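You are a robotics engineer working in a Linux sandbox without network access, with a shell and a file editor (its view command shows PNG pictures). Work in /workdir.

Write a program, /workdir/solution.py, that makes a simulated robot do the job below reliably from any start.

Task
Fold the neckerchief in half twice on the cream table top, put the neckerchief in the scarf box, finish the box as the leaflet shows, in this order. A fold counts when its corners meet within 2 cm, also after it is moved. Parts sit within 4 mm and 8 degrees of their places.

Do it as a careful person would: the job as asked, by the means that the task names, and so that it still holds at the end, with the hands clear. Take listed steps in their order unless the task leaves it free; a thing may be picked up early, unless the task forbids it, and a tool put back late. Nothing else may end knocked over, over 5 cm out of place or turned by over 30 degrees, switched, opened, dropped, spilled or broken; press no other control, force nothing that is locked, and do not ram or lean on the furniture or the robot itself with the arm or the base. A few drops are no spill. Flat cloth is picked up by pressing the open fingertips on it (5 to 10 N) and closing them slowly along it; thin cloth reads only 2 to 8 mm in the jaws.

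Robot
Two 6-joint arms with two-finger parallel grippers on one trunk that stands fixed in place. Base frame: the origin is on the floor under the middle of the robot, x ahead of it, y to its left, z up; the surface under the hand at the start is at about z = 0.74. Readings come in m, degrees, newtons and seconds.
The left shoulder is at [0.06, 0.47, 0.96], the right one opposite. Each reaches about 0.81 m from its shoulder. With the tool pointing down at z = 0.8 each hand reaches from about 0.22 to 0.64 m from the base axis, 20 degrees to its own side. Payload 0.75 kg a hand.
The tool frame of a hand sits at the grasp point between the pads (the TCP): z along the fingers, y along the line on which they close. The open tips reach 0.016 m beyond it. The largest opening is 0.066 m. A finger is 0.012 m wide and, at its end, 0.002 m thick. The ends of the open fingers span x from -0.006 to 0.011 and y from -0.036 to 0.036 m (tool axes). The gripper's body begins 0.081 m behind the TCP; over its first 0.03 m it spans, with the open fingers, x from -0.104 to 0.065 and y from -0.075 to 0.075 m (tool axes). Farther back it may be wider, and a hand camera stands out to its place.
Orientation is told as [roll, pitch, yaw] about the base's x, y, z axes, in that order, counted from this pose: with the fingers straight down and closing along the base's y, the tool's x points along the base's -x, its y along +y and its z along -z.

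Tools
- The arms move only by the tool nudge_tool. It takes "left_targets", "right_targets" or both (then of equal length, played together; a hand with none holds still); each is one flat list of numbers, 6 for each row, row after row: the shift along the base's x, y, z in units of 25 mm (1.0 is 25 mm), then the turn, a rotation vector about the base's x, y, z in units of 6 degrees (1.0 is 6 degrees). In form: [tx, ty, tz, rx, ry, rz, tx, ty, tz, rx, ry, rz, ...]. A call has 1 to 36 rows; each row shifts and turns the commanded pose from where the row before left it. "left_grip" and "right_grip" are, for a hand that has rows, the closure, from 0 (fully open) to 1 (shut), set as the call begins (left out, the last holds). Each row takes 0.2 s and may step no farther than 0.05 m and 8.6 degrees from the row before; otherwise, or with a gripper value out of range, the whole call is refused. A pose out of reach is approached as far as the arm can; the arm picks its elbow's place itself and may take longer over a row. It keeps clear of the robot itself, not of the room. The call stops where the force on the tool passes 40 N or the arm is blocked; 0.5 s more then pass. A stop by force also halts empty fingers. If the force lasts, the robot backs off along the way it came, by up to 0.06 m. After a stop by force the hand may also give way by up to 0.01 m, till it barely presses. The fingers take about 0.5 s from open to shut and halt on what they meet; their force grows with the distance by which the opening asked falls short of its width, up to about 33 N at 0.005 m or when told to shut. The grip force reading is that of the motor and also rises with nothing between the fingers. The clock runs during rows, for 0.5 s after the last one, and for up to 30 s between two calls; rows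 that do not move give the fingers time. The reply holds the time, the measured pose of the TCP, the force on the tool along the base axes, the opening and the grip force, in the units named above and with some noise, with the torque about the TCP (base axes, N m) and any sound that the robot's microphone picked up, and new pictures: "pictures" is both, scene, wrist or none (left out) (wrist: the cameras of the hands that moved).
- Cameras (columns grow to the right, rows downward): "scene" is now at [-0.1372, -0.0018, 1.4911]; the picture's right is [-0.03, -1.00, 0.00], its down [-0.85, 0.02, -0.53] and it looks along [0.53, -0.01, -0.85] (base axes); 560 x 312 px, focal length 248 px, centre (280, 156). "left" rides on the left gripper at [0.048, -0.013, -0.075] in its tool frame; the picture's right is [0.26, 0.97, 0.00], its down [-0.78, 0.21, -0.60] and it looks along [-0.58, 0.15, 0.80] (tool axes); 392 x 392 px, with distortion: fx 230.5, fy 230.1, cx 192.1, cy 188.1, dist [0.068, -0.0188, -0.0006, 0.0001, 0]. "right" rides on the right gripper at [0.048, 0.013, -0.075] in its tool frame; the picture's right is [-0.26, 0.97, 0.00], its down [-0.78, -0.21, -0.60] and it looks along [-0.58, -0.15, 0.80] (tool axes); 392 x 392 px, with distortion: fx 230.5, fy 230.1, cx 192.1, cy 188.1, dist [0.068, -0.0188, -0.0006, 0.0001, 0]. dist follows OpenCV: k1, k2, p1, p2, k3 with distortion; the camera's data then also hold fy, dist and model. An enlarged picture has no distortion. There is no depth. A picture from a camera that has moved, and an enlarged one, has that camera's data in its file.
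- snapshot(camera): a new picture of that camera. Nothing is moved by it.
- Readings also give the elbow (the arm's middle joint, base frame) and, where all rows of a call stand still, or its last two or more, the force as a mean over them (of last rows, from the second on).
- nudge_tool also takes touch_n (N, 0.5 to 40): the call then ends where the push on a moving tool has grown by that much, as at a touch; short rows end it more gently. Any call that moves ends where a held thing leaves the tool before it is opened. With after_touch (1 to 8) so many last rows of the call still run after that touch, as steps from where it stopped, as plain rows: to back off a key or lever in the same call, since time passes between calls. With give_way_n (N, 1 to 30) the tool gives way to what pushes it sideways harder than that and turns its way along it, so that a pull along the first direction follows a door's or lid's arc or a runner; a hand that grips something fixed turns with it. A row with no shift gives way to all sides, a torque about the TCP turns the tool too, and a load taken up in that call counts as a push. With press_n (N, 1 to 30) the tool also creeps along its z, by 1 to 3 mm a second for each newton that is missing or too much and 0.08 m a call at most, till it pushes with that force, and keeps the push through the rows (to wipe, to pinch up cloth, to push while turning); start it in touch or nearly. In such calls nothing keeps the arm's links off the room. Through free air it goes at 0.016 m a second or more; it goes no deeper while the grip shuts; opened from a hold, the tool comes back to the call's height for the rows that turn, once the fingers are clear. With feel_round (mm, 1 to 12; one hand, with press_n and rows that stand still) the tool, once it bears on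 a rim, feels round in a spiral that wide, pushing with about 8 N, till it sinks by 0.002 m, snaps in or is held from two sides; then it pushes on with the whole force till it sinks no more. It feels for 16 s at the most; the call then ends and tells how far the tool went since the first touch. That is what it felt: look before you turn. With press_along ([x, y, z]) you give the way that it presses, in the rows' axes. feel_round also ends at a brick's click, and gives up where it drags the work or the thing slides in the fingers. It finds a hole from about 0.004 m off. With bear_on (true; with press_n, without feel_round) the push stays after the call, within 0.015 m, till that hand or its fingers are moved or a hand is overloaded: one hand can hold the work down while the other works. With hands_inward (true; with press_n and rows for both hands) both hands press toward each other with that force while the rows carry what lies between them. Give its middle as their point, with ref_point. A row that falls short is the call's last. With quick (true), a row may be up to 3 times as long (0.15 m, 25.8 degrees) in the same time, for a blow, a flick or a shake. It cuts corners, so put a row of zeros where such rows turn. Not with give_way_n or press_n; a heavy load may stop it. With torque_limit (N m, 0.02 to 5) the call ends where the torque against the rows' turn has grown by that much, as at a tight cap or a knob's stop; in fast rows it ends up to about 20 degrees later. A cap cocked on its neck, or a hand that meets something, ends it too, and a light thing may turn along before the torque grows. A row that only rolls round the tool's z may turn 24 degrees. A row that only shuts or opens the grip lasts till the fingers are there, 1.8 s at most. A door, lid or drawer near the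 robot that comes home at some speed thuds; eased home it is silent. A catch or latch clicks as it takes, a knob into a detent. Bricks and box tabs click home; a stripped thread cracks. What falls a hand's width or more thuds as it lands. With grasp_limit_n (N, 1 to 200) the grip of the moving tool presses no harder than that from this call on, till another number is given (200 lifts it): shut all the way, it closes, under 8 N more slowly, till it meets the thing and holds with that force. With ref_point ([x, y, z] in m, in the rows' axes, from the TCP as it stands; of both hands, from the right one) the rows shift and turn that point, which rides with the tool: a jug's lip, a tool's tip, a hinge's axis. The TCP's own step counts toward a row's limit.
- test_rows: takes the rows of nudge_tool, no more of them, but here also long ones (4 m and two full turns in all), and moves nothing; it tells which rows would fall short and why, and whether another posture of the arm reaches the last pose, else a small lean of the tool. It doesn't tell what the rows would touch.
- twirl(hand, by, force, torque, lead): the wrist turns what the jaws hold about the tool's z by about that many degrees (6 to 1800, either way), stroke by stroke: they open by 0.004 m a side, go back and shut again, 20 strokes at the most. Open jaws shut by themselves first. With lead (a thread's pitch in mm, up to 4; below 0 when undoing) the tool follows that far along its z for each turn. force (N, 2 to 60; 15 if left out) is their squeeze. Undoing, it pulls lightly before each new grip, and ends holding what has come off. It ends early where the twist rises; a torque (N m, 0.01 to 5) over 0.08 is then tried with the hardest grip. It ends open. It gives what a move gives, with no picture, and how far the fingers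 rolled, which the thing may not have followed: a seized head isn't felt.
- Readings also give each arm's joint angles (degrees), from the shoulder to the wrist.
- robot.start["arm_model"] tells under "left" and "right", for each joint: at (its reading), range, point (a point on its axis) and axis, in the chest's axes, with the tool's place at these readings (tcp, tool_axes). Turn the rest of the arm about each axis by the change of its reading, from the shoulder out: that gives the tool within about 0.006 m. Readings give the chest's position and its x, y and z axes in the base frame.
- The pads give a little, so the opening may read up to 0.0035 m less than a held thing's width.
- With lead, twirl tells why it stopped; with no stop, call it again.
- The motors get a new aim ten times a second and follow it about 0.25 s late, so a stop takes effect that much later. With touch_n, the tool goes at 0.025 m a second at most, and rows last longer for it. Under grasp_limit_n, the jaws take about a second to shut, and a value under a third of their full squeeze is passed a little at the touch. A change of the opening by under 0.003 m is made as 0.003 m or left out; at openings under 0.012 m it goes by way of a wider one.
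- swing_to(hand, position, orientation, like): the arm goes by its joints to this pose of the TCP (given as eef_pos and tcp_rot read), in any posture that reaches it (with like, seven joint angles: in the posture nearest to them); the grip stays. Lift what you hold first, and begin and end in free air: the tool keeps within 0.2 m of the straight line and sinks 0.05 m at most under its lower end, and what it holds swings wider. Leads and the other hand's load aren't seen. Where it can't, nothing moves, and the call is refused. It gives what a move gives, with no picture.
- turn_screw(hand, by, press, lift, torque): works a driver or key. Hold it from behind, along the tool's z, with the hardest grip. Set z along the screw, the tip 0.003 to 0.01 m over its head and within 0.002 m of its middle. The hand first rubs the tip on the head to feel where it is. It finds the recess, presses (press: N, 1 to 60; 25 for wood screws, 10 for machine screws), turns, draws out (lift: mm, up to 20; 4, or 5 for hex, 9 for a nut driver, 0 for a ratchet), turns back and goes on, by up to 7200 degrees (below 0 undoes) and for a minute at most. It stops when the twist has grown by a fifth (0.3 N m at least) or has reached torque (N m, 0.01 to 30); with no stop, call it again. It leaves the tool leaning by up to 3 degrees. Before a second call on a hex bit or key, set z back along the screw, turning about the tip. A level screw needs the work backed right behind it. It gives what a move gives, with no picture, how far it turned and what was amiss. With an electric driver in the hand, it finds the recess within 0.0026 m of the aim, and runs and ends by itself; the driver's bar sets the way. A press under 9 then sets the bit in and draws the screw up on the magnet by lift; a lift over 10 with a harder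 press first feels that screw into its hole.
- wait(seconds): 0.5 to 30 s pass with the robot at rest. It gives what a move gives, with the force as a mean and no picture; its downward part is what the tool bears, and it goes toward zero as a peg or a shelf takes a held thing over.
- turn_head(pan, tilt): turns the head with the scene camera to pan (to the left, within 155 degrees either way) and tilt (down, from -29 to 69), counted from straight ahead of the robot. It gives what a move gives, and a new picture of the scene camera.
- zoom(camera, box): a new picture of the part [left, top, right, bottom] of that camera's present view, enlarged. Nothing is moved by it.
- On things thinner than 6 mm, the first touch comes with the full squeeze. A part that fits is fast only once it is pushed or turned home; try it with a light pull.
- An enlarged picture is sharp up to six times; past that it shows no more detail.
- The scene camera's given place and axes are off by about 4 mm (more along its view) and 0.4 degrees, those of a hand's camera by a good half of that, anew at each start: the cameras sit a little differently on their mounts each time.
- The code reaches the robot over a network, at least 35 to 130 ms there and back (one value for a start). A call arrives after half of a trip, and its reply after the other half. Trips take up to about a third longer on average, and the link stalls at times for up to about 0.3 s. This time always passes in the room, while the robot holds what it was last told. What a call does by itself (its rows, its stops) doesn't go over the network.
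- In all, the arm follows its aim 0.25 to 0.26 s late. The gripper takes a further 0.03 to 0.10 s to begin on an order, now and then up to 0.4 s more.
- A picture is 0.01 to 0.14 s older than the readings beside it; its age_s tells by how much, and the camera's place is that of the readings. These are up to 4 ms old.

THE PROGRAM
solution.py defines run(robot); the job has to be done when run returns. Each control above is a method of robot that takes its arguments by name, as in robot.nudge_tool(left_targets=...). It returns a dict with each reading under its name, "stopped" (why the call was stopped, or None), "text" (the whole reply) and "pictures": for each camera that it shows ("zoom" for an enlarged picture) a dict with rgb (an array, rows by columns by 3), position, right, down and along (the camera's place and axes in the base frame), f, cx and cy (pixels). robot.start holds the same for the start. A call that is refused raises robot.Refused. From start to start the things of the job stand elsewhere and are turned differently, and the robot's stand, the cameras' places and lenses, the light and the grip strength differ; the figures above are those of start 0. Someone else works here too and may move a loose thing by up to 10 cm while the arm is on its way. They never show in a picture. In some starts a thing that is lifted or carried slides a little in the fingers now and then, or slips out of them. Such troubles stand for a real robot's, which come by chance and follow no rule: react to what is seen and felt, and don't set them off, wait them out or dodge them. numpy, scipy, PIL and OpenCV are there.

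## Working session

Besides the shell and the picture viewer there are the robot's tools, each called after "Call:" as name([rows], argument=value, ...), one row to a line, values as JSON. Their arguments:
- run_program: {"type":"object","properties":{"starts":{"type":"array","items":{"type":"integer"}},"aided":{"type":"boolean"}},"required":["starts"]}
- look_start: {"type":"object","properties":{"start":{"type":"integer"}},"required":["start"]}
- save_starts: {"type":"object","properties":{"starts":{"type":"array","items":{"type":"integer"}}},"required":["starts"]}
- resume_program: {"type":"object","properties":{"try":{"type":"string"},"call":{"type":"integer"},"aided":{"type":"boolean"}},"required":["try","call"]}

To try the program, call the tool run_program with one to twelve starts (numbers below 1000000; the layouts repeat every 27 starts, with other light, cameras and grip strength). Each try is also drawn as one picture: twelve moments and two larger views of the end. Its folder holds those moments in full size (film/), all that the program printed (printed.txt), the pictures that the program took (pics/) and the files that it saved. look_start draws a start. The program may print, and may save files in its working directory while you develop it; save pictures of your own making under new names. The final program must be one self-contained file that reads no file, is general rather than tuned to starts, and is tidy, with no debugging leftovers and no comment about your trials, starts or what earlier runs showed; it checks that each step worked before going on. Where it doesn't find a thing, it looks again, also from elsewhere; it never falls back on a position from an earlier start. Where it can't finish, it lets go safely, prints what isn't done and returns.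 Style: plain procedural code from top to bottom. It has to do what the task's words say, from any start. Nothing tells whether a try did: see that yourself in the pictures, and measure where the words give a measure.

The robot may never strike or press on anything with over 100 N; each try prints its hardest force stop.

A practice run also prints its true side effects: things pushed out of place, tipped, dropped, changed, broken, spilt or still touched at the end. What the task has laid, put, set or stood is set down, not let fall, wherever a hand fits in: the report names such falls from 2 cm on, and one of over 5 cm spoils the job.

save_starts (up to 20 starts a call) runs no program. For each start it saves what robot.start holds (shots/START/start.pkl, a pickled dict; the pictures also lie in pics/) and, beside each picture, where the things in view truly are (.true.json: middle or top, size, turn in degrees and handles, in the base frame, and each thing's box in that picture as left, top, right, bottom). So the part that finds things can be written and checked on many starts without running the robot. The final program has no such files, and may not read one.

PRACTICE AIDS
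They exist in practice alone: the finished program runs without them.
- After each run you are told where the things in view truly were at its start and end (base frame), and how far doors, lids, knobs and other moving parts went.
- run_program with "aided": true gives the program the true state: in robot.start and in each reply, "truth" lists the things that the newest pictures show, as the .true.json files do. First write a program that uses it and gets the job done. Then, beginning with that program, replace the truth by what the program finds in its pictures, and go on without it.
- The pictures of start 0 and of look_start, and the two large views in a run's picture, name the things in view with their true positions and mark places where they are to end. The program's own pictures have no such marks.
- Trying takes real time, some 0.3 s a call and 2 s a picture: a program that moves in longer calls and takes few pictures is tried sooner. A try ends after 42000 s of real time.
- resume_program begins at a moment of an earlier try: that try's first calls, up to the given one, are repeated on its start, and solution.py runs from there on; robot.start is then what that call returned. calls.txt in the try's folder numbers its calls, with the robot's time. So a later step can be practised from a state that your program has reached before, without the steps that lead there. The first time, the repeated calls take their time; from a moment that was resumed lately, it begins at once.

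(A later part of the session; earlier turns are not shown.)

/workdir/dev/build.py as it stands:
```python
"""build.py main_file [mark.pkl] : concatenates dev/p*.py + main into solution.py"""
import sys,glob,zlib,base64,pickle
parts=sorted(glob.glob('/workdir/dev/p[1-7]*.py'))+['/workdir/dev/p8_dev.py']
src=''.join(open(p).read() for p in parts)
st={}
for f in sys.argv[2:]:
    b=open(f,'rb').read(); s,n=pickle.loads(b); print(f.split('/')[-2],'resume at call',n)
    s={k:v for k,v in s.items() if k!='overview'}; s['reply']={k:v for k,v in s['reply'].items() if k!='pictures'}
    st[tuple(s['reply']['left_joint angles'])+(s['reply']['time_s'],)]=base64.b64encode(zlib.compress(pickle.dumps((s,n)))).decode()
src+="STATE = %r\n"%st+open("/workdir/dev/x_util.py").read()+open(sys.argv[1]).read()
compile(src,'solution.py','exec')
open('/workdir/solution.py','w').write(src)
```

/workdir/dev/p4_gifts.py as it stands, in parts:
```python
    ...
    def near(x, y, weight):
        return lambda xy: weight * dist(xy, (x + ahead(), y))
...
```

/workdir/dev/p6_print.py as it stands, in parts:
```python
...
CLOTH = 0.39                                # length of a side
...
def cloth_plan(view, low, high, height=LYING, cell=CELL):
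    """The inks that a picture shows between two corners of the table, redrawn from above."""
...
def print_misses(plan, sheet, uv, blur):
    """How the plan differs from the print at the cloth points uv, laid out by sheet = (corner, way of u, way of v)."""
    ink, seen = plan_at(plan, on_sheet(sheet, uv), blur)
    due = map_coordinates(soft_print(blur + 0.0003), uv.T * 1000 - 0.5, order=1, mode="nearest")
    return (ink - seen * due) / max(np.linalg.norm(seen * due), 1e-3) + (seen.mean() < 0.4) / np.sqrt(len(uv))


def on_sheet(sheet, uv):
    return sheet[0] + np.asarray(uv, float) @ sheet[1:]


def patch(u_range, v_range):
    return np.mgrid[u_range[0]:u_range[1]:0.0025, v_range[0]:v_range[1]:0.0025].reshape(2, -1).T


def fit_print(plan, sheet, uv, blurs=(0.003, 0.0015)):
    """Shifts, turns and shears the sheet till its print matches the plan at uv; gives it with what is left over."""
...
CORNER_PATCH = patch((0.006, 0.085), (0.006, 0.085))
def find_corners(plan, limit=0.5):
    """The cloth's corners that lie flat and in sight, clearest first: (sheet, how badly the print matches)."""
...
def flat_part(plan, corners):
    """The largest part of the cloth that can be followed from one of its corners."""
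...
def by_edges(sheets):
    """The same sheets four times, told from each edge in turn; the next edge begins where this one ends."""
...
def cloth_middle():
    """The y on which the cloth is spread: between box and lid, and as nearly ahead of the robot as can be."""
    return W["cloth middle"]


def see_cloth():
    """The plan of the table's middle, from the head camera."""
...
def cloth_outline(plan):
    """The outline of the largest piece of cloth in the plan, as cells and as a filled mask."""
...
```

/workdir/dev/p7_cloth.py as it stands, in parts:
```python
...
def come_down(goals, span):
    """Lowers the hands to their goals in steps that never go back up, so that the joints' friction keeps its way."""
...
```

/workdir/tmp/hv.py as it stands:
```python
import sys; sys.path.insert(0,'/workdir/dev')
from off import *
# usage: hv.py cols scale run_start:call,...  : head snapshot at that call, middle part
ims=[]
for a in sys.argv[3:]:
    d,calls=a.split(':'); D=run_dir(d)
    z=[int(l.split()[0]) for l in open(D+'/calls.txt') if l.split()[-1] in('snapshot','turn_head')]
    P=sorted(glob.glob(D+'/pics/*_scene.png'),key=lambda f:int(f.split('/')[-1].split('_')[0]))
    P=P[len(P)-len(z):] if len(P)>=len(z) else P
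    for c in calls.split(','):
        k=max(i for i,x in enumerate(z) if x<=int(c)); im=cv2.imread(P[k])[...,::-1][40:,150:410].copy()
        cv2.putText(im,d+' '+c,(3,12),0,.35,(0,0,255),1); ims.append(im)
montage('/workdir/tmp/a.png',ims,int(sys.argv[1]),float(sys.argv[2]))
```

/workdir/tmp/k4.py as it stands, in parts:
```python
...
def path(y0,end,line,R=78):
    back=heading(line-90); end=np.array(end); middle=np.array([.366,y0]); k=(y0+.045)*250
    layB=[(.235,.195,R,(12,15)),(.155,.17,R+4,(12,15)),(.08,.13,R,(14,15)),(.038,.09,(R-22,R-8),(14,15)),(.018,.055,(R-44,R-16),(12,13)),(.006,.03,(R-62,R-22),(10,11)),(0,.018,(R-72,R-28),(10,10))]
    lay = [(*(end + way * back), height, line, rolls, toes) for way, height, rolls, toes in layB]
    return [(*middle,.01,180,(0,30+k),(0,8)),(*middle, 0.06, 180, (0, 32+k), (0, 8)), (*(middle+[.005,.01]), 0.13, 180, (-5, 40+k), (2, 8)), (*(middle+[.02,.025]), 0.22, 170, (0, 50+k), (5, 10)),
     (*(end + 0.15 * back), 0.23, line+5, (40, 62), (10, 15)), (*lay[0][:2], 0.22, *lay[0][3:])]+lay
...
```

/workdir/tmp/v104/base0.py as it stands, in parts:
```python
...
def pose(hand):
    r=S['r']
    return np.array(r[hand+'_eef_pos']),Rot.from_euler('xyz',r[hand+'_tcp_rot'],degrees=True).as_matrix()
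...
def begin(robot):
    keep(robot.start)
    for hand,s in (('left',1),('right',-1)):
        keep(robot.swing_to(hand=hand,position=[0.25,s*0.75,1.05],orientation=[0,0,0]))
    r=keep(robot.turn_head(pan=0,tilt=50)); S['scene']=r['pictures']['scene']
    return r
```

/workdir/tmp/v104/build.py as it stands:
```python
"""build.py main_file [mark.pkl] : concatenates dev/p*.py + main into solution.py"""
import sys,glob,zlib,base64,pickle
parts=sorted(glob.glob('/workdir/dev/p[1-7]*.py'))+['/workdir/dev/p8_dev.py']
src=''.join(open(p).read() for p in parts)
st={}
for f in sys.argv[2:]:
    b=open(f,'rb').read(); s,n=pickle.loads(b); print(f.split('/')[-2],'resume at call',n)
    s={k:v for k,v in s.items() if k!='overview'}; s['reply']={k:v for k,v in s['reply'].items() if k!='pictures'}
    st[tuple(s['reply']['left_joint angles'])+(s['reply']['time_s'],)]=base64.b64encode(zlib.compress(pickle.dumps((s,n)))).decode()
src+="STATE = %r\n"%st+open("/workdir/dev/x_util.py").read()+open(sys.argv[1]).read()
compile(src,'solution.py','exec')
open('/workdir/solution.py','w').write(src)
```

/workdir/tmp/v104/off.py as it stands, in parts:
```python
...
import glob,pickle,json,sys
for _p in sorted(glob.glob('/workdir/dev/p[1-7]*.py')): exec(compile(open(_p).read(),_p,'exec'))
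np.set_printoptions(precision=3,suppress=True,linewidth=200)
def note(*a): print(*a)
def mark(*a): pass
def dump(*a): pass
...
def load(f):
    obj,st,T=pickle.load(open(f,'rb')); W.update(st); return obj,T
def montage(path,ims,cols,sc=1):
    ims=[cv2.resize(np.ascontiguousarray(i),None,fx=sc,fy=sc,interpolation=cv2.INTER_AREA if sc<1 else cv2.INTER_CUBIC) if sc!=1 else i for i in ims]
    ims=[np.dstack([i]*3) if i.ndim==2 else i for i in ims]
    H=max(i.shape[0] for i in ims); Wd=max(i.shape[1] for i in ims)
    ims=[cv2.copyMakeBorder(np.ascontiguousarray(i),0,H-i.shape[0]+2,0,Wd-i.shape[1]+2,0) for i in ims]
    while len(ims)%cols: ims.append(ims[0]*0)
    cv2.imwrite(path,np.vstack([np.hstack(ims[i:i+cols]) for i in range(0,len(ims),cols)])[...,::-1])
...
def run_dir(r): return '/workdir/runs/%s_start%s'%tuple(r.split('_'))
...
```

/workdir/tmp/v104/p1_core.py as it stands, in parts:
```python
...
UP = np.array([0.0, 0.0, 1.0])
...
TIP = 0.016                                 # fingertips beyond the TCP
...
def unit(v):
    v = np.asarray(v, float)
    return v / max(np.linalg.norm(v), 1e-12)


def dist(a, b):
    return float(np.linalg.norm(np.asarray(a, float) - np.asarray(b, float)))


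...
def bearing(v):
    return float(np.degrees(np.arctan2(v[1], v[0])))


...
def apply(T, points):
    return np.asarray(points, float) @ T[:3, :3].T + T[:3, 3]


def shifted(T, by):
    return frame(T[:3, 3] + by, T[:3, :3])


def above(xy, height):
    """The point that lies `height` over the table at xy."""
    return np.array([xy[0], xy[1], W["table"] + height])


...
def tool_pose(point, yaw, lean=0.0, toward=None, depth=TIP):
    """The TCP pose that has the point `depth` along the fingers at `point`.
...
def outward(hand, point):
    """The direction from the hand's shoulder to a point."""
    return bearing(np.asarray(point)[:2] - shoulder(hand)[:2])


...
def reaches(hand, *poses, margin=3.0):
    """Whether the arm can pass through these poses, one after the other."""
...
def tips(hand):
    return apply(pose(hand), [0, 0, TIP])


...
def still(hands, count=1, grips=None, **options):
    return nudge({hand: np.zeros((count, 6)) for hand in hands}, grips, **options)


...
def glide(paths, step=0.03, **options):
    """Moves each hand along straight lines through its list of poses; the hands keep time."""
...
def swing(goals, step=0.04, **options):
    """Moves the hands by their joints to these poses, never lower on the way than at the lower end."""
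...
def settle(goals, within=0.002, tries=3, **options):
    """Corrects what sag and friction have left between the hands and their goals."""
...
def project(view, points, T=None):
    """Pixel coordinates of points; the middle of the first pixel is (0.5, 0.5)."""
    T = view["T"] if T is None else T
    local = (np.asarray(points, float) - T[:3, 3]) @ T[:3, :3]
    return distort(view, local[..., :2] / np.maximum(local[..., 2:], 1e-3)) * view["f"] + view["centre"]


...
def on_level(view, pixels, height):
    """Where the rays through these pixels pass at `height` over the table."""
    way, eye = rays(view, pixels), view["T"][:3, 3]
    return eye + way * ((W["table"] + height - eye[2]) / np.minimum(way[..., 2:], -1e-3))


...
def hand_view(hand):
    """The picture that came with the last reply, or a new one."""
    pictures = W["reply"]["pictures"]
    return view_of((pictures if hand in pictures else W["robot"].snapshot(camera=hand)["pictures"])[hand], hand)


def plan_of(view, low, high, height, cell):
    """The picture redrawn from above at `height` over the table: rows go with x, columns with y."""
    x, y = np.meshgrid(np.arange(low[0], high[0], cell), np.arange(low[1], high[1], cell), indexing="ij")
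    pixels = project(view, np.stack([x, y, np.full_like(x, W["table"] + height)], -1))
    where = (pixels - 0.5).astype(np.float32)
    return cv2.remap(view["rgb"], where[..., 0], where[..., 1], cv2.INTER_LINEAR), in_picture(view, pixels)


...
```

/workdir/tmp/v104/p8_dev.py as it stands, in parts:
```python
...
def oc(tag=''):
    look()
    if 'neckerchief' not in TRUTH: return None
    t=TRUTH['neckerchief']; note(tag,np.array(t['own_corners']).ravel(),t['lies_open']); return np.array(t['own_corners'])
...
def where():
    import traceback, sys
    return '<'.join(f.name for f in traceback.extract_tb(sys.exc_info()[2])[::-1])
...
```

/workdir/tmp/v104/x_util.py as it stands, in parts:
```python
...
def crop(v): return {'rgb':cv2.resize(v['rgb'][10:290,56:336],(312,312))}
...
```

```bash
cd /workdir && cp dev/m_x.py tmp/m_x103.py && cat > dev/m_x.py <<'E'
def run(robot):
    V=[]; begin(robot)
    try:
        plan=see_cloth(); sheets=flat_part(plan,[s for s,_ in find_corners(plan,.4)]); c=oc('START')
        best=min(((dist(on_sheet(sheets[n],np.array(n)/6*CLOTH),c[3][:2]),n) for n in ((0,0),(0,6),(6,0),(6,6)) if n in sheets))[1]
        C=on_sheet(sheets[best],np.array(best)/6*CLOTH); mid=on_sheet(sheets[3,3],(CLOTH/2,CLOTH/2)); out=unit(C-mid); note('flat corner',C,out)
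        yaw=bearing(out)+90; h='right'
        lean=next(l for l in (0,6,12,18,24,30) if reaches(h,tool_pose(above(C,0.),yaw,l,outward(h,C)),tool_pose(above(C,0.1),yaw,l,outward(h,C))))
        P=lambda d,z: tool_pose(above(C-d*out,z),yaw,lean,outward(h,C))
        def see(tag):
            glide({h:[shifted(pose(h),UP*.03),P(.06,.05)]},step=.015,rest=3,pictures='wrist'); V.append(crop(hand_view(h))); c=oc(); note(tag,((c[3]-above(C,0))*1000).round())
        swing({h:P(.06,.07)},grips={h:0.}); see('before')
        for force,secs in ((3,2),(3,28),(14,5)):
            come_down({h:P(.055,.003)},0.)
            for k in range(2): glide({h:[P(.03-.02*k,.005)]},step=.006)
            settle({h:P(.008,.005)},tries=2)
            c=oc(); note('swept',((tips(h)-above(C,0))*1000).round(),((c[3]-above(C,0))*1000).round())
            still([h],8,press_n=force,press_along=[0,0,-1])
            for k in range(int(secs/7)+1): still([h],int(min(secs,7)*5),press_n=force,press_along=[0,0,-1])
            V.append(crop(hand_view(h))); c=oc(); note('pressed',((tips(h)-above(C,0))*1000).round(),((c[3]-above(C,0))*1000).round())
            see('after %d N %d s'%(force,secs))
        mark('ironed')
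    except Exception as e: note('EXC',repr(e),where())
    dump('x',V)
E
python3 dev/build.py dev/m_x.py runs/105_start21/mark_246_look.pkl; grep -n "#24[5-8]" runs/105_start21/log.txt | cut -c1-200; cat tmp/xv.py
```

```text
105_start21 resume at call 246
99:421 #246 MARK look 246
100:421 #247 NODES 4 49
101:421 #248 STATE [ 0.634  0.179  0.745  0.244  0.168  0.744  0.241 -0.208  0.741  0.61  -0.185  0.759] 0.95
102:421 #248 STATE MEET [(365, 3, 0), (370, 3, 2)] max 552
103:421 #248 middle [ 0.     0.681  0.609 -0.056 -1.679 -0.787]
104:421 #248 middle [ 0.    -0.085  0.453  0.643  7.814  3.599]
105:421 #248 STEP first_fold
import sys; sys.path.insert(0,'dev')
from off import *
d=sorted(glob.glob('runs/%s*'%sys.argv[1]))[-1]
V,T=load(glob.glob(d+'/*_x.pkl')[0])
ims=[v['rgb'][:, 110:450] if v['rgb'].shape[1]>400 else v['rgb'][:312,26:366] for v in V]+[load(f)[0]['rgb'][:312,26:366] for f in sorted(glob.glob(d+'/*peek*.pkl'))]
montage('tmp/a.png',ims,int(sys.argv[2]),float(sys.argv[3]))
```

Call:
resume_program(try="105_start21", call=246, aided=true)

```text
start 21: the program ran to its end; ended at 528 s after 60 calls; force stops 1, the hardest at 43 N; side effects: neckerchief is still touched; picture: runs/106_start21/film.png
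truly, at the start (base frame, m): neckerchief middle [0.412, -0.065, 0.755], its own corners [[0.407, 0.045, 0.741], [0.358, -0.07, 0.741], [0.384, -0.244, 0.741], [0.459, -0.046, 0.741]], 25% lying open; cream table top top [0.51, -0.05, 0.74], turned -90.0 degrees; scarf box top [0.435, -0.434, 0.744], turned -92.0 degrees; scarf box lid middle [0.468, 0.404, 0.766], turned -121.0 degrees; scent bottle middle [0.482, 0.057, 0.756], turned 108.0 degrees; cedar block middle [0.583, 0.143, 0.755], turned 22.0 degrees; ring case middle [0.27, 0.011, 0.755], turned 49.0 degrees; guest soap middle [0.584, -0.133, 0.754], turned 171.0 degrees; lip balm middle [0.52, -0.274, 0.754], turned -65.0 degrees; scarf box middle [0.466, -0.435, 0.76], turned -92.0 degrees
truly, at the end (base frame, m): neckerchief middle [0.498, -0.081, 0.742], its own corners [[0.692, 0.119, 0.744], [0.301, 0.098, 0.744], [0.317, -0.283, 0.741], [0.649, -0.224, 0.76]], 91% lying open; cream table top top [0.51, -0.05, 0.74], turned -90.0 degrees; scarf box top [0.435, -0.436, 0.744], turned -92.0 degrees; scarf box lid middle [0.468, 0.404, 0.766], turned -121.0 degrees; scent bottle middle [0.266, 0.311, 0.756], turned 135.0 degrees; cedar block middle [0.587, 0.553, 0.755], turned 90.0 degrees; ring case middle [0.265, -0.609, 0.755], turned -49.0 degrees; leaflet middle [0.762, -0.355, 0.873], turned -89.0 degrees; scarf box middle [0.465, -0.437, 0.76], turned -92.0 degrees
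```

```bash
cd /workdir; cut -c1-200 runs/106_start21/log.txt; python3 tmp/xv.py 106 4 1.3
```

```text
423 #246 resumed 246 ['stopped', 'text', 'time_s', 'left_eef_pos', 'left_tcp_rot', 'left_ft_force']
423 #249 START [ 0.634  0.179  0.745  0.244  0.168  0.744  0.241 -0.208  0.741  0.61  -0.185  0.759] 0.95
423 #249 flat corner [ 0.624 -0.209] [ 0.715 -0.7  ]
434 #252  [ 0.634  0.179  0.745  0.244  0.168  0.744  0.241 -0.208  0.741  0.61  -0.185  0.759] 0.95
434 #252 before [-14.  24.  19.]
440 #259 down [array([1.117, 1.966, 3.96 ])]
444 #263  [ 0.657  0.155  0.745  0.269  0.139  0.744  0.269 -0.238  0.741  0.639 -0.216  0.758] 0.97
444 #263 swept [-5.  6.  4.] [15. -7. 18.]
450 #267  [ 0.657  0.155  0.745  0.269  0.137  0.744  0.273 -0.242  0.741  0.642 -0.216  0.758] 0.97
450 #267 pressed [-2.  6.  4.] [18. -7. 18.]
452 #269  [ 0.66   0.152  0.745  0.27   0.137  0.744  0.273 -0.242  0.741  0.639 -0.22   0.759] 0.98
452 #269 after 3 N 2 s [ 15. -11.  19.]
459 #276 down [array([-0.808, -0.245,  0.965])]
462 #279  [ 0.666  0.146  0.745  0.278  0.128  0.744  0.28  -0.25   0.741  0.648 -0.222  0.759] 0.96
462 #279 swept [-6.  7.  6.] [ 24. -13.  19.]
503 #287  [ 0.666  0.146  0.745  0.278  0.128  0.744  0.28  -0.25   0.741  0.649 -0.222  0.759] 0.96
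503 #287 pressed [-1.  8.  4.] [ 25. -13.  19.]
506 #289  [ 0.666  0.146  0.745  0.278  0.128  0.744  0.28  -0.25   0.741  0.648 -0.221  0.759] 0.96
506 #289 after 3 N 28 s [ 24. -12.  19.]
513 #296 down [array([1.971, 2.075, 2.565])]
517 #300  [ 0.687  0.123  0.745  0.3    0.105  0.744  0.304 -0.274  0.741  0.658 -0.226  0.76 ] 0.94
517 #300 swept [-5.  6.  4.] [ 34. -17.  20.]
525 #304  [ 0.689  0.125  0.745  0.301  0.098  0.744  0.317 -0.283  0.741  0.659 -0.217  0.762] 0.93
525 #304 pressed [ 6. 11.  4.] [35. -8. 22.]
528 #306  [ 0.692  0.119  0.744  0.301  0.098  0.744  0.317 -0.283  0.741  0.649 -0.224  0.76 ] 0.91
528 #306 after 14 N 5 s [ 25. -15.  20.]
528 #306 MARK ironed 306
```

View /workdir/tmp/a.png

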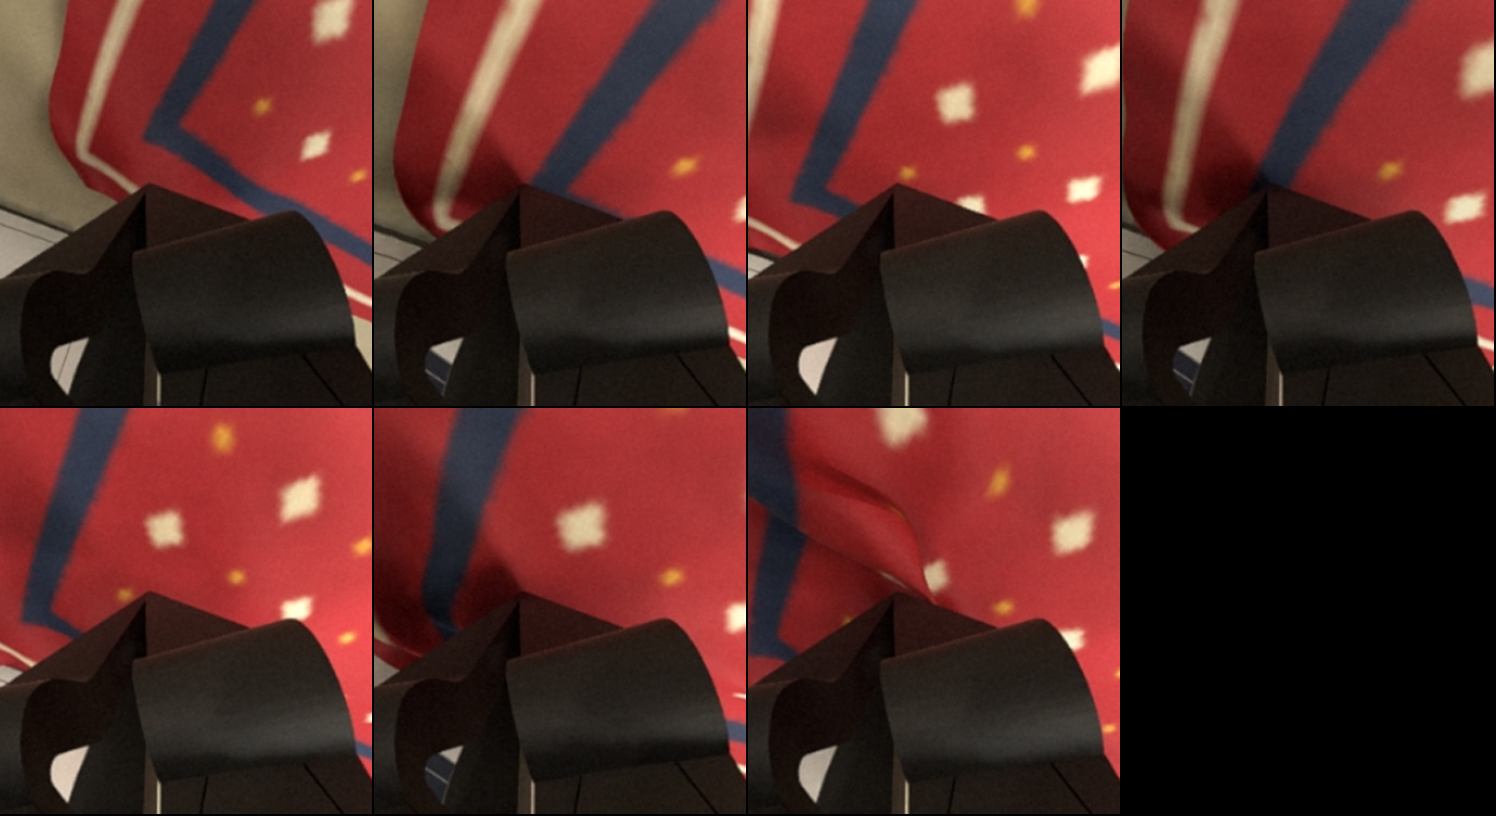

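```bash
cd /workdir && python3 - <<'E'
s=open('dev/m_x.py').read()
s=s.replace("""            come_down({h:P(.055,.003)},0.)
            for k in range(2): glide({h:[P(.03-.02*k,.005)]},step=.006)
            settle({h:P(.008,.005)},tries=2)
""","""            for d,z in ((.05,.03),(.048,.02),(.045,.016),(.032,.014),(.022,.013),(.014,.01),(.008,.007)):
                glide({h:[P(d,z)]},step=.005)
                if d in(.032,.014): c=oc(); note('way',((tips(h)-above(C,0))*1000).round(),((c[3]-above(C,0))*1000).round())
""").replace("((3,2),(3,28),(14,5))","((3,2),(3,28),(12,5))").replace("swing({h:P(.06,.07)},grips={h:0.})","swing({h:P(.06,.07)},grips={h:0.})")
open('dev/m_x.py','w').write(s)
E
python3 dev/build.py dev/m_x.py runs/105_start21/mark_246_look.pkl
```

```text
105_start21 resume at call 246
```

Call:
resume_program(try="105_start21", call=246, aided=true)

```text
start 21: the program ran to its end; ended at 524 s after 58 calls; force stops 0; side effects: neckerchief is still touched; picture: runs/107_start21/film.png
truly, at the start (base frame, m): neckerchief middle [0.412, -0.065, 0.755], its own corners [[0.407, 0.045, 0.741], [0.358, -0.07, 0.741], [0.384, -0.244, 0.741], [0.459, -0.046, 0.741]], 25% lying open; cream table top top [0.51, -0.05, 0.74], turned -90.0 degrees; scarf box top [0.435, -0.434, 0.744], turned -92.0 degrees; scarf box lid middle [0.468, 0.404, 0.766], turned -121.0 degrees; scent bottle middle [0.482, 0.057, 0.756], turned 108.0 degrees; cedar block middle [0.583, 0.143, 0.755], turned 22.0 degrees; ring case middle [0.27, 0.011, 0.755], turned 49.0 degrees; guest soap middle [0.584, -0.133, 0.754], turned 171.0 degrees; lip balm middle [0.52, -0.274, 0.754], turned -65.0 degrees; scarf box middle [0.466, -0.435, 0.76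], turned -92.0 degrees
truly, at the end (base frame, m): neckerchief middle [0.438, -0.018, 0.741], its own corners [[0.634, 0.179, 0.745], [0.244, 0.168, 0.744], [0.241, -0.208, 0.741], [0.601, -0.19, 0.744]], 94% lying open; cream table top top [0.51, -0.05, 0.74], turned -90.0 degrees; scarf box top [0.435, -0.436, 0.744], turned -92.0 degrees; scarf box lid middle [0.468, 0.404, 0.766], turned -121.0 degrees; scent bottle middle [0.266, 0.311, 0.756], turned 135.0 degrees; cedar block middle [0.587, 0.553, 0.755], turned 90.0 degrees; ring case middle [0.265, -0.609, 0.755], turned -49.0 degrees; leaflet middle [0.762, -0.355, 0.873], turned -89.0 degrees; scarf box middle [0.465, -0.437, 0.76], turned -92.0 degrees
```

```bash
cd /workdir; grep -v "#[0-9]*  \[" runs/107_start21/log.txt | cut -c1-200; python3 tmp/xv.py 107 7 0.9
```

```text
423 #246 resumed 246 ['stopped', 'text', 'time_s', 'left_eef_pos', 'left_tcp_rot', 'left_ft_force']
423 #249 START [ 0.634  0.179  0.745  0.244  0.168  0.744  0.241 -0.208  0.741  0.61  -0.185  0.759] 0.95
423 #249 flat corner [ 0.624 -0.209] [ 0.714 -0.7  ]
434 #252 before [-14.  24.  19.]
439 #257 way [-22.  22.  13.] [-12.  22.  20.]
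442 #260 way [-11.  10.  11.] [-0. 11. 13.]
443 #262 swept [-5.  5.  6.] [4. 9. 5.]
448 #266 pressed [-2.  7.  3.] [ 8. 10.  0.]
451 #268 after 3 N 2 s [-2. 12. 17.]
456 #273 way [-24.  22.  12.] [-2. 12. 17.]
459 #276 way [-11.   9.   9.] [ 1.  9. 12.]
460 #278 swept [-6.  6.  8.] [4. 8. 6.]
501 #286 pressed [-1.  8.  3.] [10.  9.  0.]
504 #288 after 3 N 28 s [-1. 11. 18.]
509 #293 way [-23.  21.  15.] [-1. 11. 18.]
511 #296 way [-10.   9.  10.] [ 2.  8. 14.]
513 #298 swept [-5.  7.  7.] [6. 7. 6.]
521 #302 pressed [ 3. 10.  4.] [12. 10.  0.]
524 #304 after 12 N 5 s [-23.  19.   4.]
524 #304 MARK ironed 304
```

View /workdir/tmp/a.png

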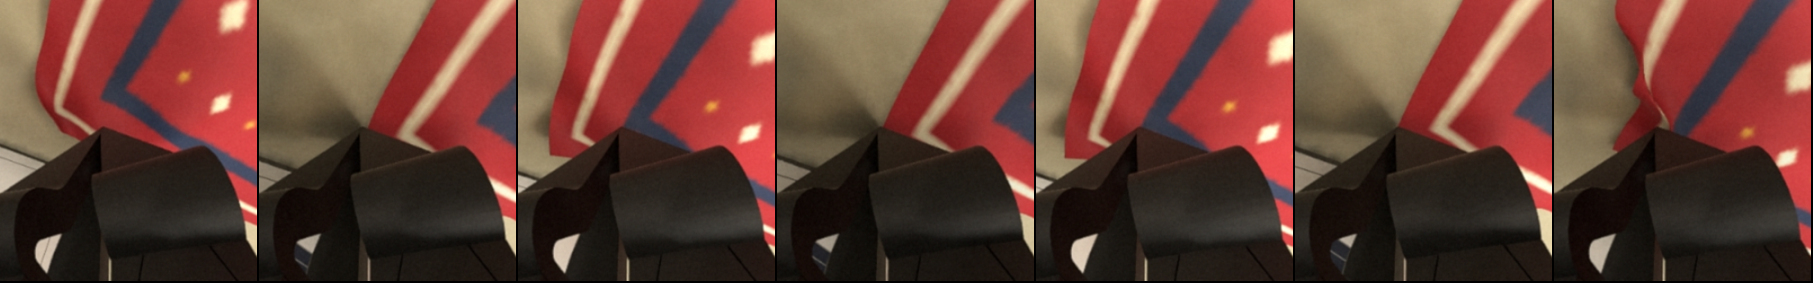

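```bash
cd /workdir
cat > tmp/stp.py <<'E'
import sys; sys.path.insert(0,'/workdir/dev')
from off import *
ims=[]
for a in sys.argv[1:]:
    D=run_dir(a); num=lambda f:int(f.split('/')[-1].split('_')[0])
    F=sorted(glob.glob(D+'/*_step.pkl'),key=num)
    for f in F[-1:]:
        (v,xy,out),T=load(f); lo=xy-.06; c=.0004
        im=plan_of(v,lo,lo+.12,.003,c)[0][::-1,::-1].copy()
        def px(p): q=(np.asarray(p)[:2]-lo)/c; return (int(im.shape[1]-1-q[1]),int(im.shape[0]-1-q[0]))
        t=apply(v['tool'],[0,0,TIP])
        cv2.line(im,px(xy-.06*out),px(xy+.02*out),(0,255,255),1); cv2.circle(im,px(t),3,(0,255,0),1)
        cv2.putText(im,a+' %d'%num(f),(3,12),0,.45,(0,0,255),1); ims.append(im)
montage('/workdir/tmp/a.png',ims,6)
E
python3 tmp/stp.py 105_3 105_15 105_17 105_21 105_12 105_19; cp tmp/a.png tmp/b.png; python3 tmp/hv.py 6 1.15 105_3:246 105_15:228 105_17:320 105_21:291 105_12:253 105_19:227; python3 - <<'E'
import cv2,numpy as np
a,b=cv2.imread('/workdir/tmp/a.png'),cv2.imread('/workdir/tmp/b.png'); w=max(a.shape[1],b.shape[1])
cv2.imwrite('/workdir/tmp/a.png',np.vstack([cv2.copyMakeBorder(i,0,0,0,w-i.shape[1],0) for i in(b,a)]))
E
```

```text
(no output)
```

View /workdir/tmp/a.png

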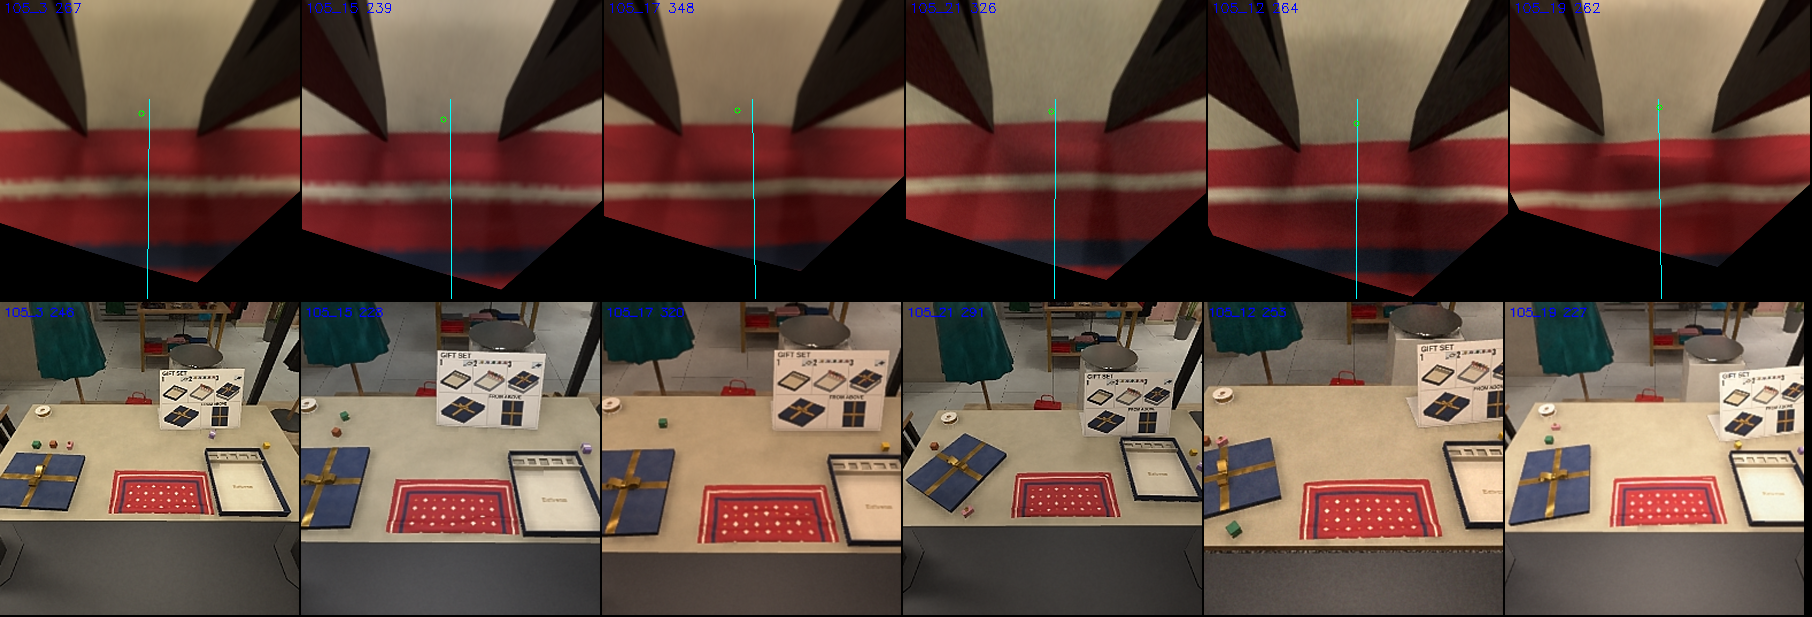

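```bash
cd /workdir && cat > tmp/fc.py <<'E'
import sys; sys.path.insert(0,'/workdir/dev')
from off import *
import off
def note(*a): pass
rows=[]
for f in sorted(glob.glob('/workdir/runs/%s_start*/*_state.pkl'%sys.argv[1])):
    if 'mark' in f: continue
    v,T=load(f)
    if 'neckerchief' not in T or T['neckerchief']['lies_open']<.85: continue
    y=cloth_middle(); plan=cloth_plan(v,np.array([.2,y-.3]),np.array([.7,y+.3]))
    corners=[s for s,_ in find_corners(plan,.4)]; edges=by_edges(flat_part(plan,corners)); C=np.array(T['neckerchief']['own_corners'])
    outline=plan['low']+cloth_outline(plan)[0]*plan['cell']; out=[]
    for e in edges:
        if (1,1) not in e: out.append('   --'); continue
        inner=e[1,1]; sheet,miss=fit_print(plan,e.get((0,0),inner),CORNER_PATCH)
        k=np.argmin(np.linalg.norm(C[:,:2]-inner[0],axis=1)); err=np.r_[C[k,:2]-inner[0],C[k,2]-.741]
        d=unit(sheet[1]+sheet[2]); near=outline[np.linalg.norm(outline-inner[0],axis=1)<.06]
        tip=near[np.argmin(near@d)] if len(near) else inner[0]+1
        out.append('x%.2f c%d T%2.0f(z%2.0f) m%.2f dr%2.0f gap%3.0f tip%2.0f'%(inner[0][0],k,1000*np.linalg.norm(err),1000*err[2],miss,1000*dist(sheet[0],inner[0]),1000*(tip-sheet[0])@d,1000*dist(tip,inner[0])))
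    print(f.split('/')[-2][:3]+'_'+f.split('/')[-2][9:],f.split('/')[-1][:3],'n%d'%len(edges[0]),' | '.join(sorted(out)))
E
timeout 500 python3 tmp/fc.py '{095,105}' 2>/dev/null; timeout 280 python3 tmp/fc.py 105 & timeout 280 python3 tmp/fc.py 095 > tmp/fc95.txt; wait; cat tmp/fc95.txt
```

```text
105_12 217 n44 x0.25 c2 T15(z 7) m0.13 dr10 gap  4 tip14 | x0.26 c1 T 7(z 1) m0.05 dr 7 gap  3 tip 9 | x0.64 c0 T 7(z 0) m0.06 dr 5 gap  8 tip 5 | x0.65 c3 T72(z 0) m1.05 dr36 gap  7 tip42
105_13 252 n42 x0.24 c1 T12(z 0) m0.05 dr 7 gap  4 tip10 | x0.24 c2 T 3(z 0) m0.05 dr 8 gap  2 tip 5 | x0.64 c3 T37(z 3) m0.83 dr35 gap  9 tip43 | x0.65 c0 T70(z 0) m0.94 dr39 gap  7 tip45
105_13 287 n46 x0.24 c1 T38(z 0) m0.29 dr17 gap 12 tip28 | x0.24 c2 T 4(z 0) m0.04 dr 5 gap -0 tip 5 | x0.63 c3 T 9(z 9) m0.03 dr 5 gap  4 tip 5 | x0.64 c0 T37(z 0) m0.37 dr15 gap  9 tip22
105_14 298 n47 x0.24 c0 T 6(z 3) m0.05 dr 6 gap  3 tip 8 | x0.24 c1 T35(z 0) m0.38 dr30 gap 13 tip44 | x0.63 c2 T10(z 0) m0.07 dr 9 gap  4 tip14 | x0.64 c3 T69(z 0) m0.61 dr 3 gap 36 tip56
105_14 377 n44    -- | x0.28 c0 T 3(z 0) m0.04 dr 1 gap  5 tip 5 | x0.64 c2 T 6(z 0) m0.10 dr 9 gap  9 tip 9 | x0.66 c3 T28(z 5) m0.46 dr 6 gap 25 tip29
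105_15 199 n49 x0.20 c0 T10(z 0) m0.36 dr 9 gap 13 tip21 | x0.24 c3 T29(z 0) m0.29 dr18 gap 11 tip27 | x0.59 c1 T 9(z 0) m0.03 dr 4 gap  7 tip11 | x0.63 c2 T 7(z 0) m0.02 dr 2 gap  4 tip 4
105_16 246 n49 x0.25 c3 T 4(z 0) m0.02 dr 3 gap  5 tip 6 | x0.26 c2 T 3(z 0) m0.02 dr 2 gap  4 tip 6 | x0.66 c0 T19(z 0) m0.24 dr11 gap  6 tip16 | x0.66 c1 T19(z11) m0.04 dr 4 gap  3 tip 7
105_17 284 n49 x0.22 c1 T 3(z 0) m0.06 dr 6 gap  2 tip 6 | x0.22 c2 T13(z 9) m0.31 dr 2 gap  6 tip 7 | x0.61 c3 T23(z 0) m0.14 dr 2 gap 17 tip18 | x0.62 c0 T 2(z 0) m0.08 dr 1 gap  7 tip 8
105_19 198 n47 x0.24 c1 T36(z 0) m0.34 dr12 gap 13 tip23 | x0.24 c2 T37(z 0) m0.51 dr15 gap 15 tip29 | x0.63 c0 T 1(z 0) m0.05 dr 1 gap  8 tip 9 | x0.63 c3 T 4(z 4) m0.05 dr 0 gap  1 tip 1
105_21 248 n49 x0.23 c1 T11(z 3) m0.05 dr 7 gap  2 tip 9 | x0.24 c2 T13(z 0) m0.04 dr 6 gap  3 tip11 | x0.62 c3 T35(z18) m0.16 dr 2 gap 15 tip17 | x0.63 c0 T 7(z 4) m0.02 dr 2 gap  1 tip 3
105_3 219 n49 x0.24 c3 T35(z 0) m0.30 dr19 gap  7 tip27 | x0.25 c0 T12(z 0) m0.08 dr 8 gap  0 tip12 | x0.63 c2 T 7(z 5) m0.02 dr 2 gap  6 tip 6 | x0.64 c1 T 8(z 1) m0.03 dr 1 gap  7 tip 9
095_0 245 n48 x0.29 c0 T 8(z 7) m0.05 dr 2 gap  3 tip 6 | x0.29 c3 T 3(z 0) m0.04 dr 3 gap  1 tip 5 | x0.67 c1 T32(z 0) m0.67 dr 6 gap 17 tip29 | x0.67 c2 T11(z 0) m0.16 dr 4 gap  8 tip17
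095_2 394 n37    -- | x0.30 c3 T 5(z 0) m0.06 dr 3 gap  2 tip 5 | x0.31 c2 T 8(z 0) m0.04 dr 1 gap  4 tip 4 | x0.68 c0 T12(z 0) m0.11 dr19 gap  8 tip20
095_23 163 n35    -- |    -- | x0.30 c1 T 5(z 0) m0.02 dr 3 gap  4 tip 6 | x0.32 c2 T 7(z 0) m0.03 dr 2 gap  4 tip 6
095_6 258 n45 x0.28 c3 T 4(z 2) m0.05 dr 3 gap  5 tip 3 | x0.30 c0 T 5(z 0) m0.05 dr 2 gap  2 tip 3 | x0.66 c2 T 1(z 0) m0.16 dr 7 gap  9 tip10 | x0.68 c1 T28(z 0) m0.50 dr17 gap  4 tip33
```

```bash
cd /workdir && cat > tmp/fc1.py <<'E'
import sys; sys.path.insert(0,'/workdir/dev')
from off import *
def note(*a): pass
ims=[]
for f in sorted(g for r in sys.argv[1:] for g in glob.glob('/workdir/runs/%s_start*/*_state.pkl'%r)):
    if 'mark' in f: continue
    v,T=load(f)
    if 'neckerchief' not in T: continue
    C=np.array(T['neckerchief']['own_corners']); d=sorted(dist(C[i],C[j]) for i in range(4) for j in range(i))
    if not(d[1]<.06 and d[2]>.3): continue
    y=cloth_middle(); plan=cloth_plan(v,np.array([.2,y-.3]),np.array([.7,y+.3]))
    for sheet,miss in find_corners(plan,.6):
        k=np.argsort(np.linalg.norm(C[:,:2]-sheet[0],axis=1))[:2]
        if dist(C[k[0],:2],sheet[0])>.05: continue
        k=sorted(k,key=lambda i:C[i,2]); lo=sheet[0]-.04; c=.0005
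        im=plan_of(v,lo,lo+.08,.002,c)[0][::-1,::-1].copy()
        def px(p): q=(np.asarray(p)[:2]-lo)/c; return (int(im.shape[1]-1-q[1]),int(im.shape[0]-1-q[0]))
        for i,col in zip(k,((0,255,255),(0,255,0))): cv2.circle(im,px(on_level(v,project(v,C[i]),.002)),2,col,1)
        cv2.drawMarker(im,px(sheet[0]),(255,255,0),0,6)
        small=(print_misses(plan,sheet,patch((-.0,.04),(-.0,.04)),.0012)**2).sum()
        cv2.putText(im,'%s d%d z%d'%(f.split('/')[-2][:3]+'_'+f.split('/')[-2][9:],1000*dist(C[k[0]],C[k[1]]),1000*(C[k[1],2]-.741)),(2,11),0,.4,(0,0,255),1)
        cv2.putText(im,'%.2f %.2f'%(miss,small),(2,24),0,.4,(0,0,255),1); ims.append(im)
montage('/workdir/tmp/a.png',ims,10,1.2)
E
timeout 500 python3 tmp/fc1.py 105 095
```

```text
(no output)
```

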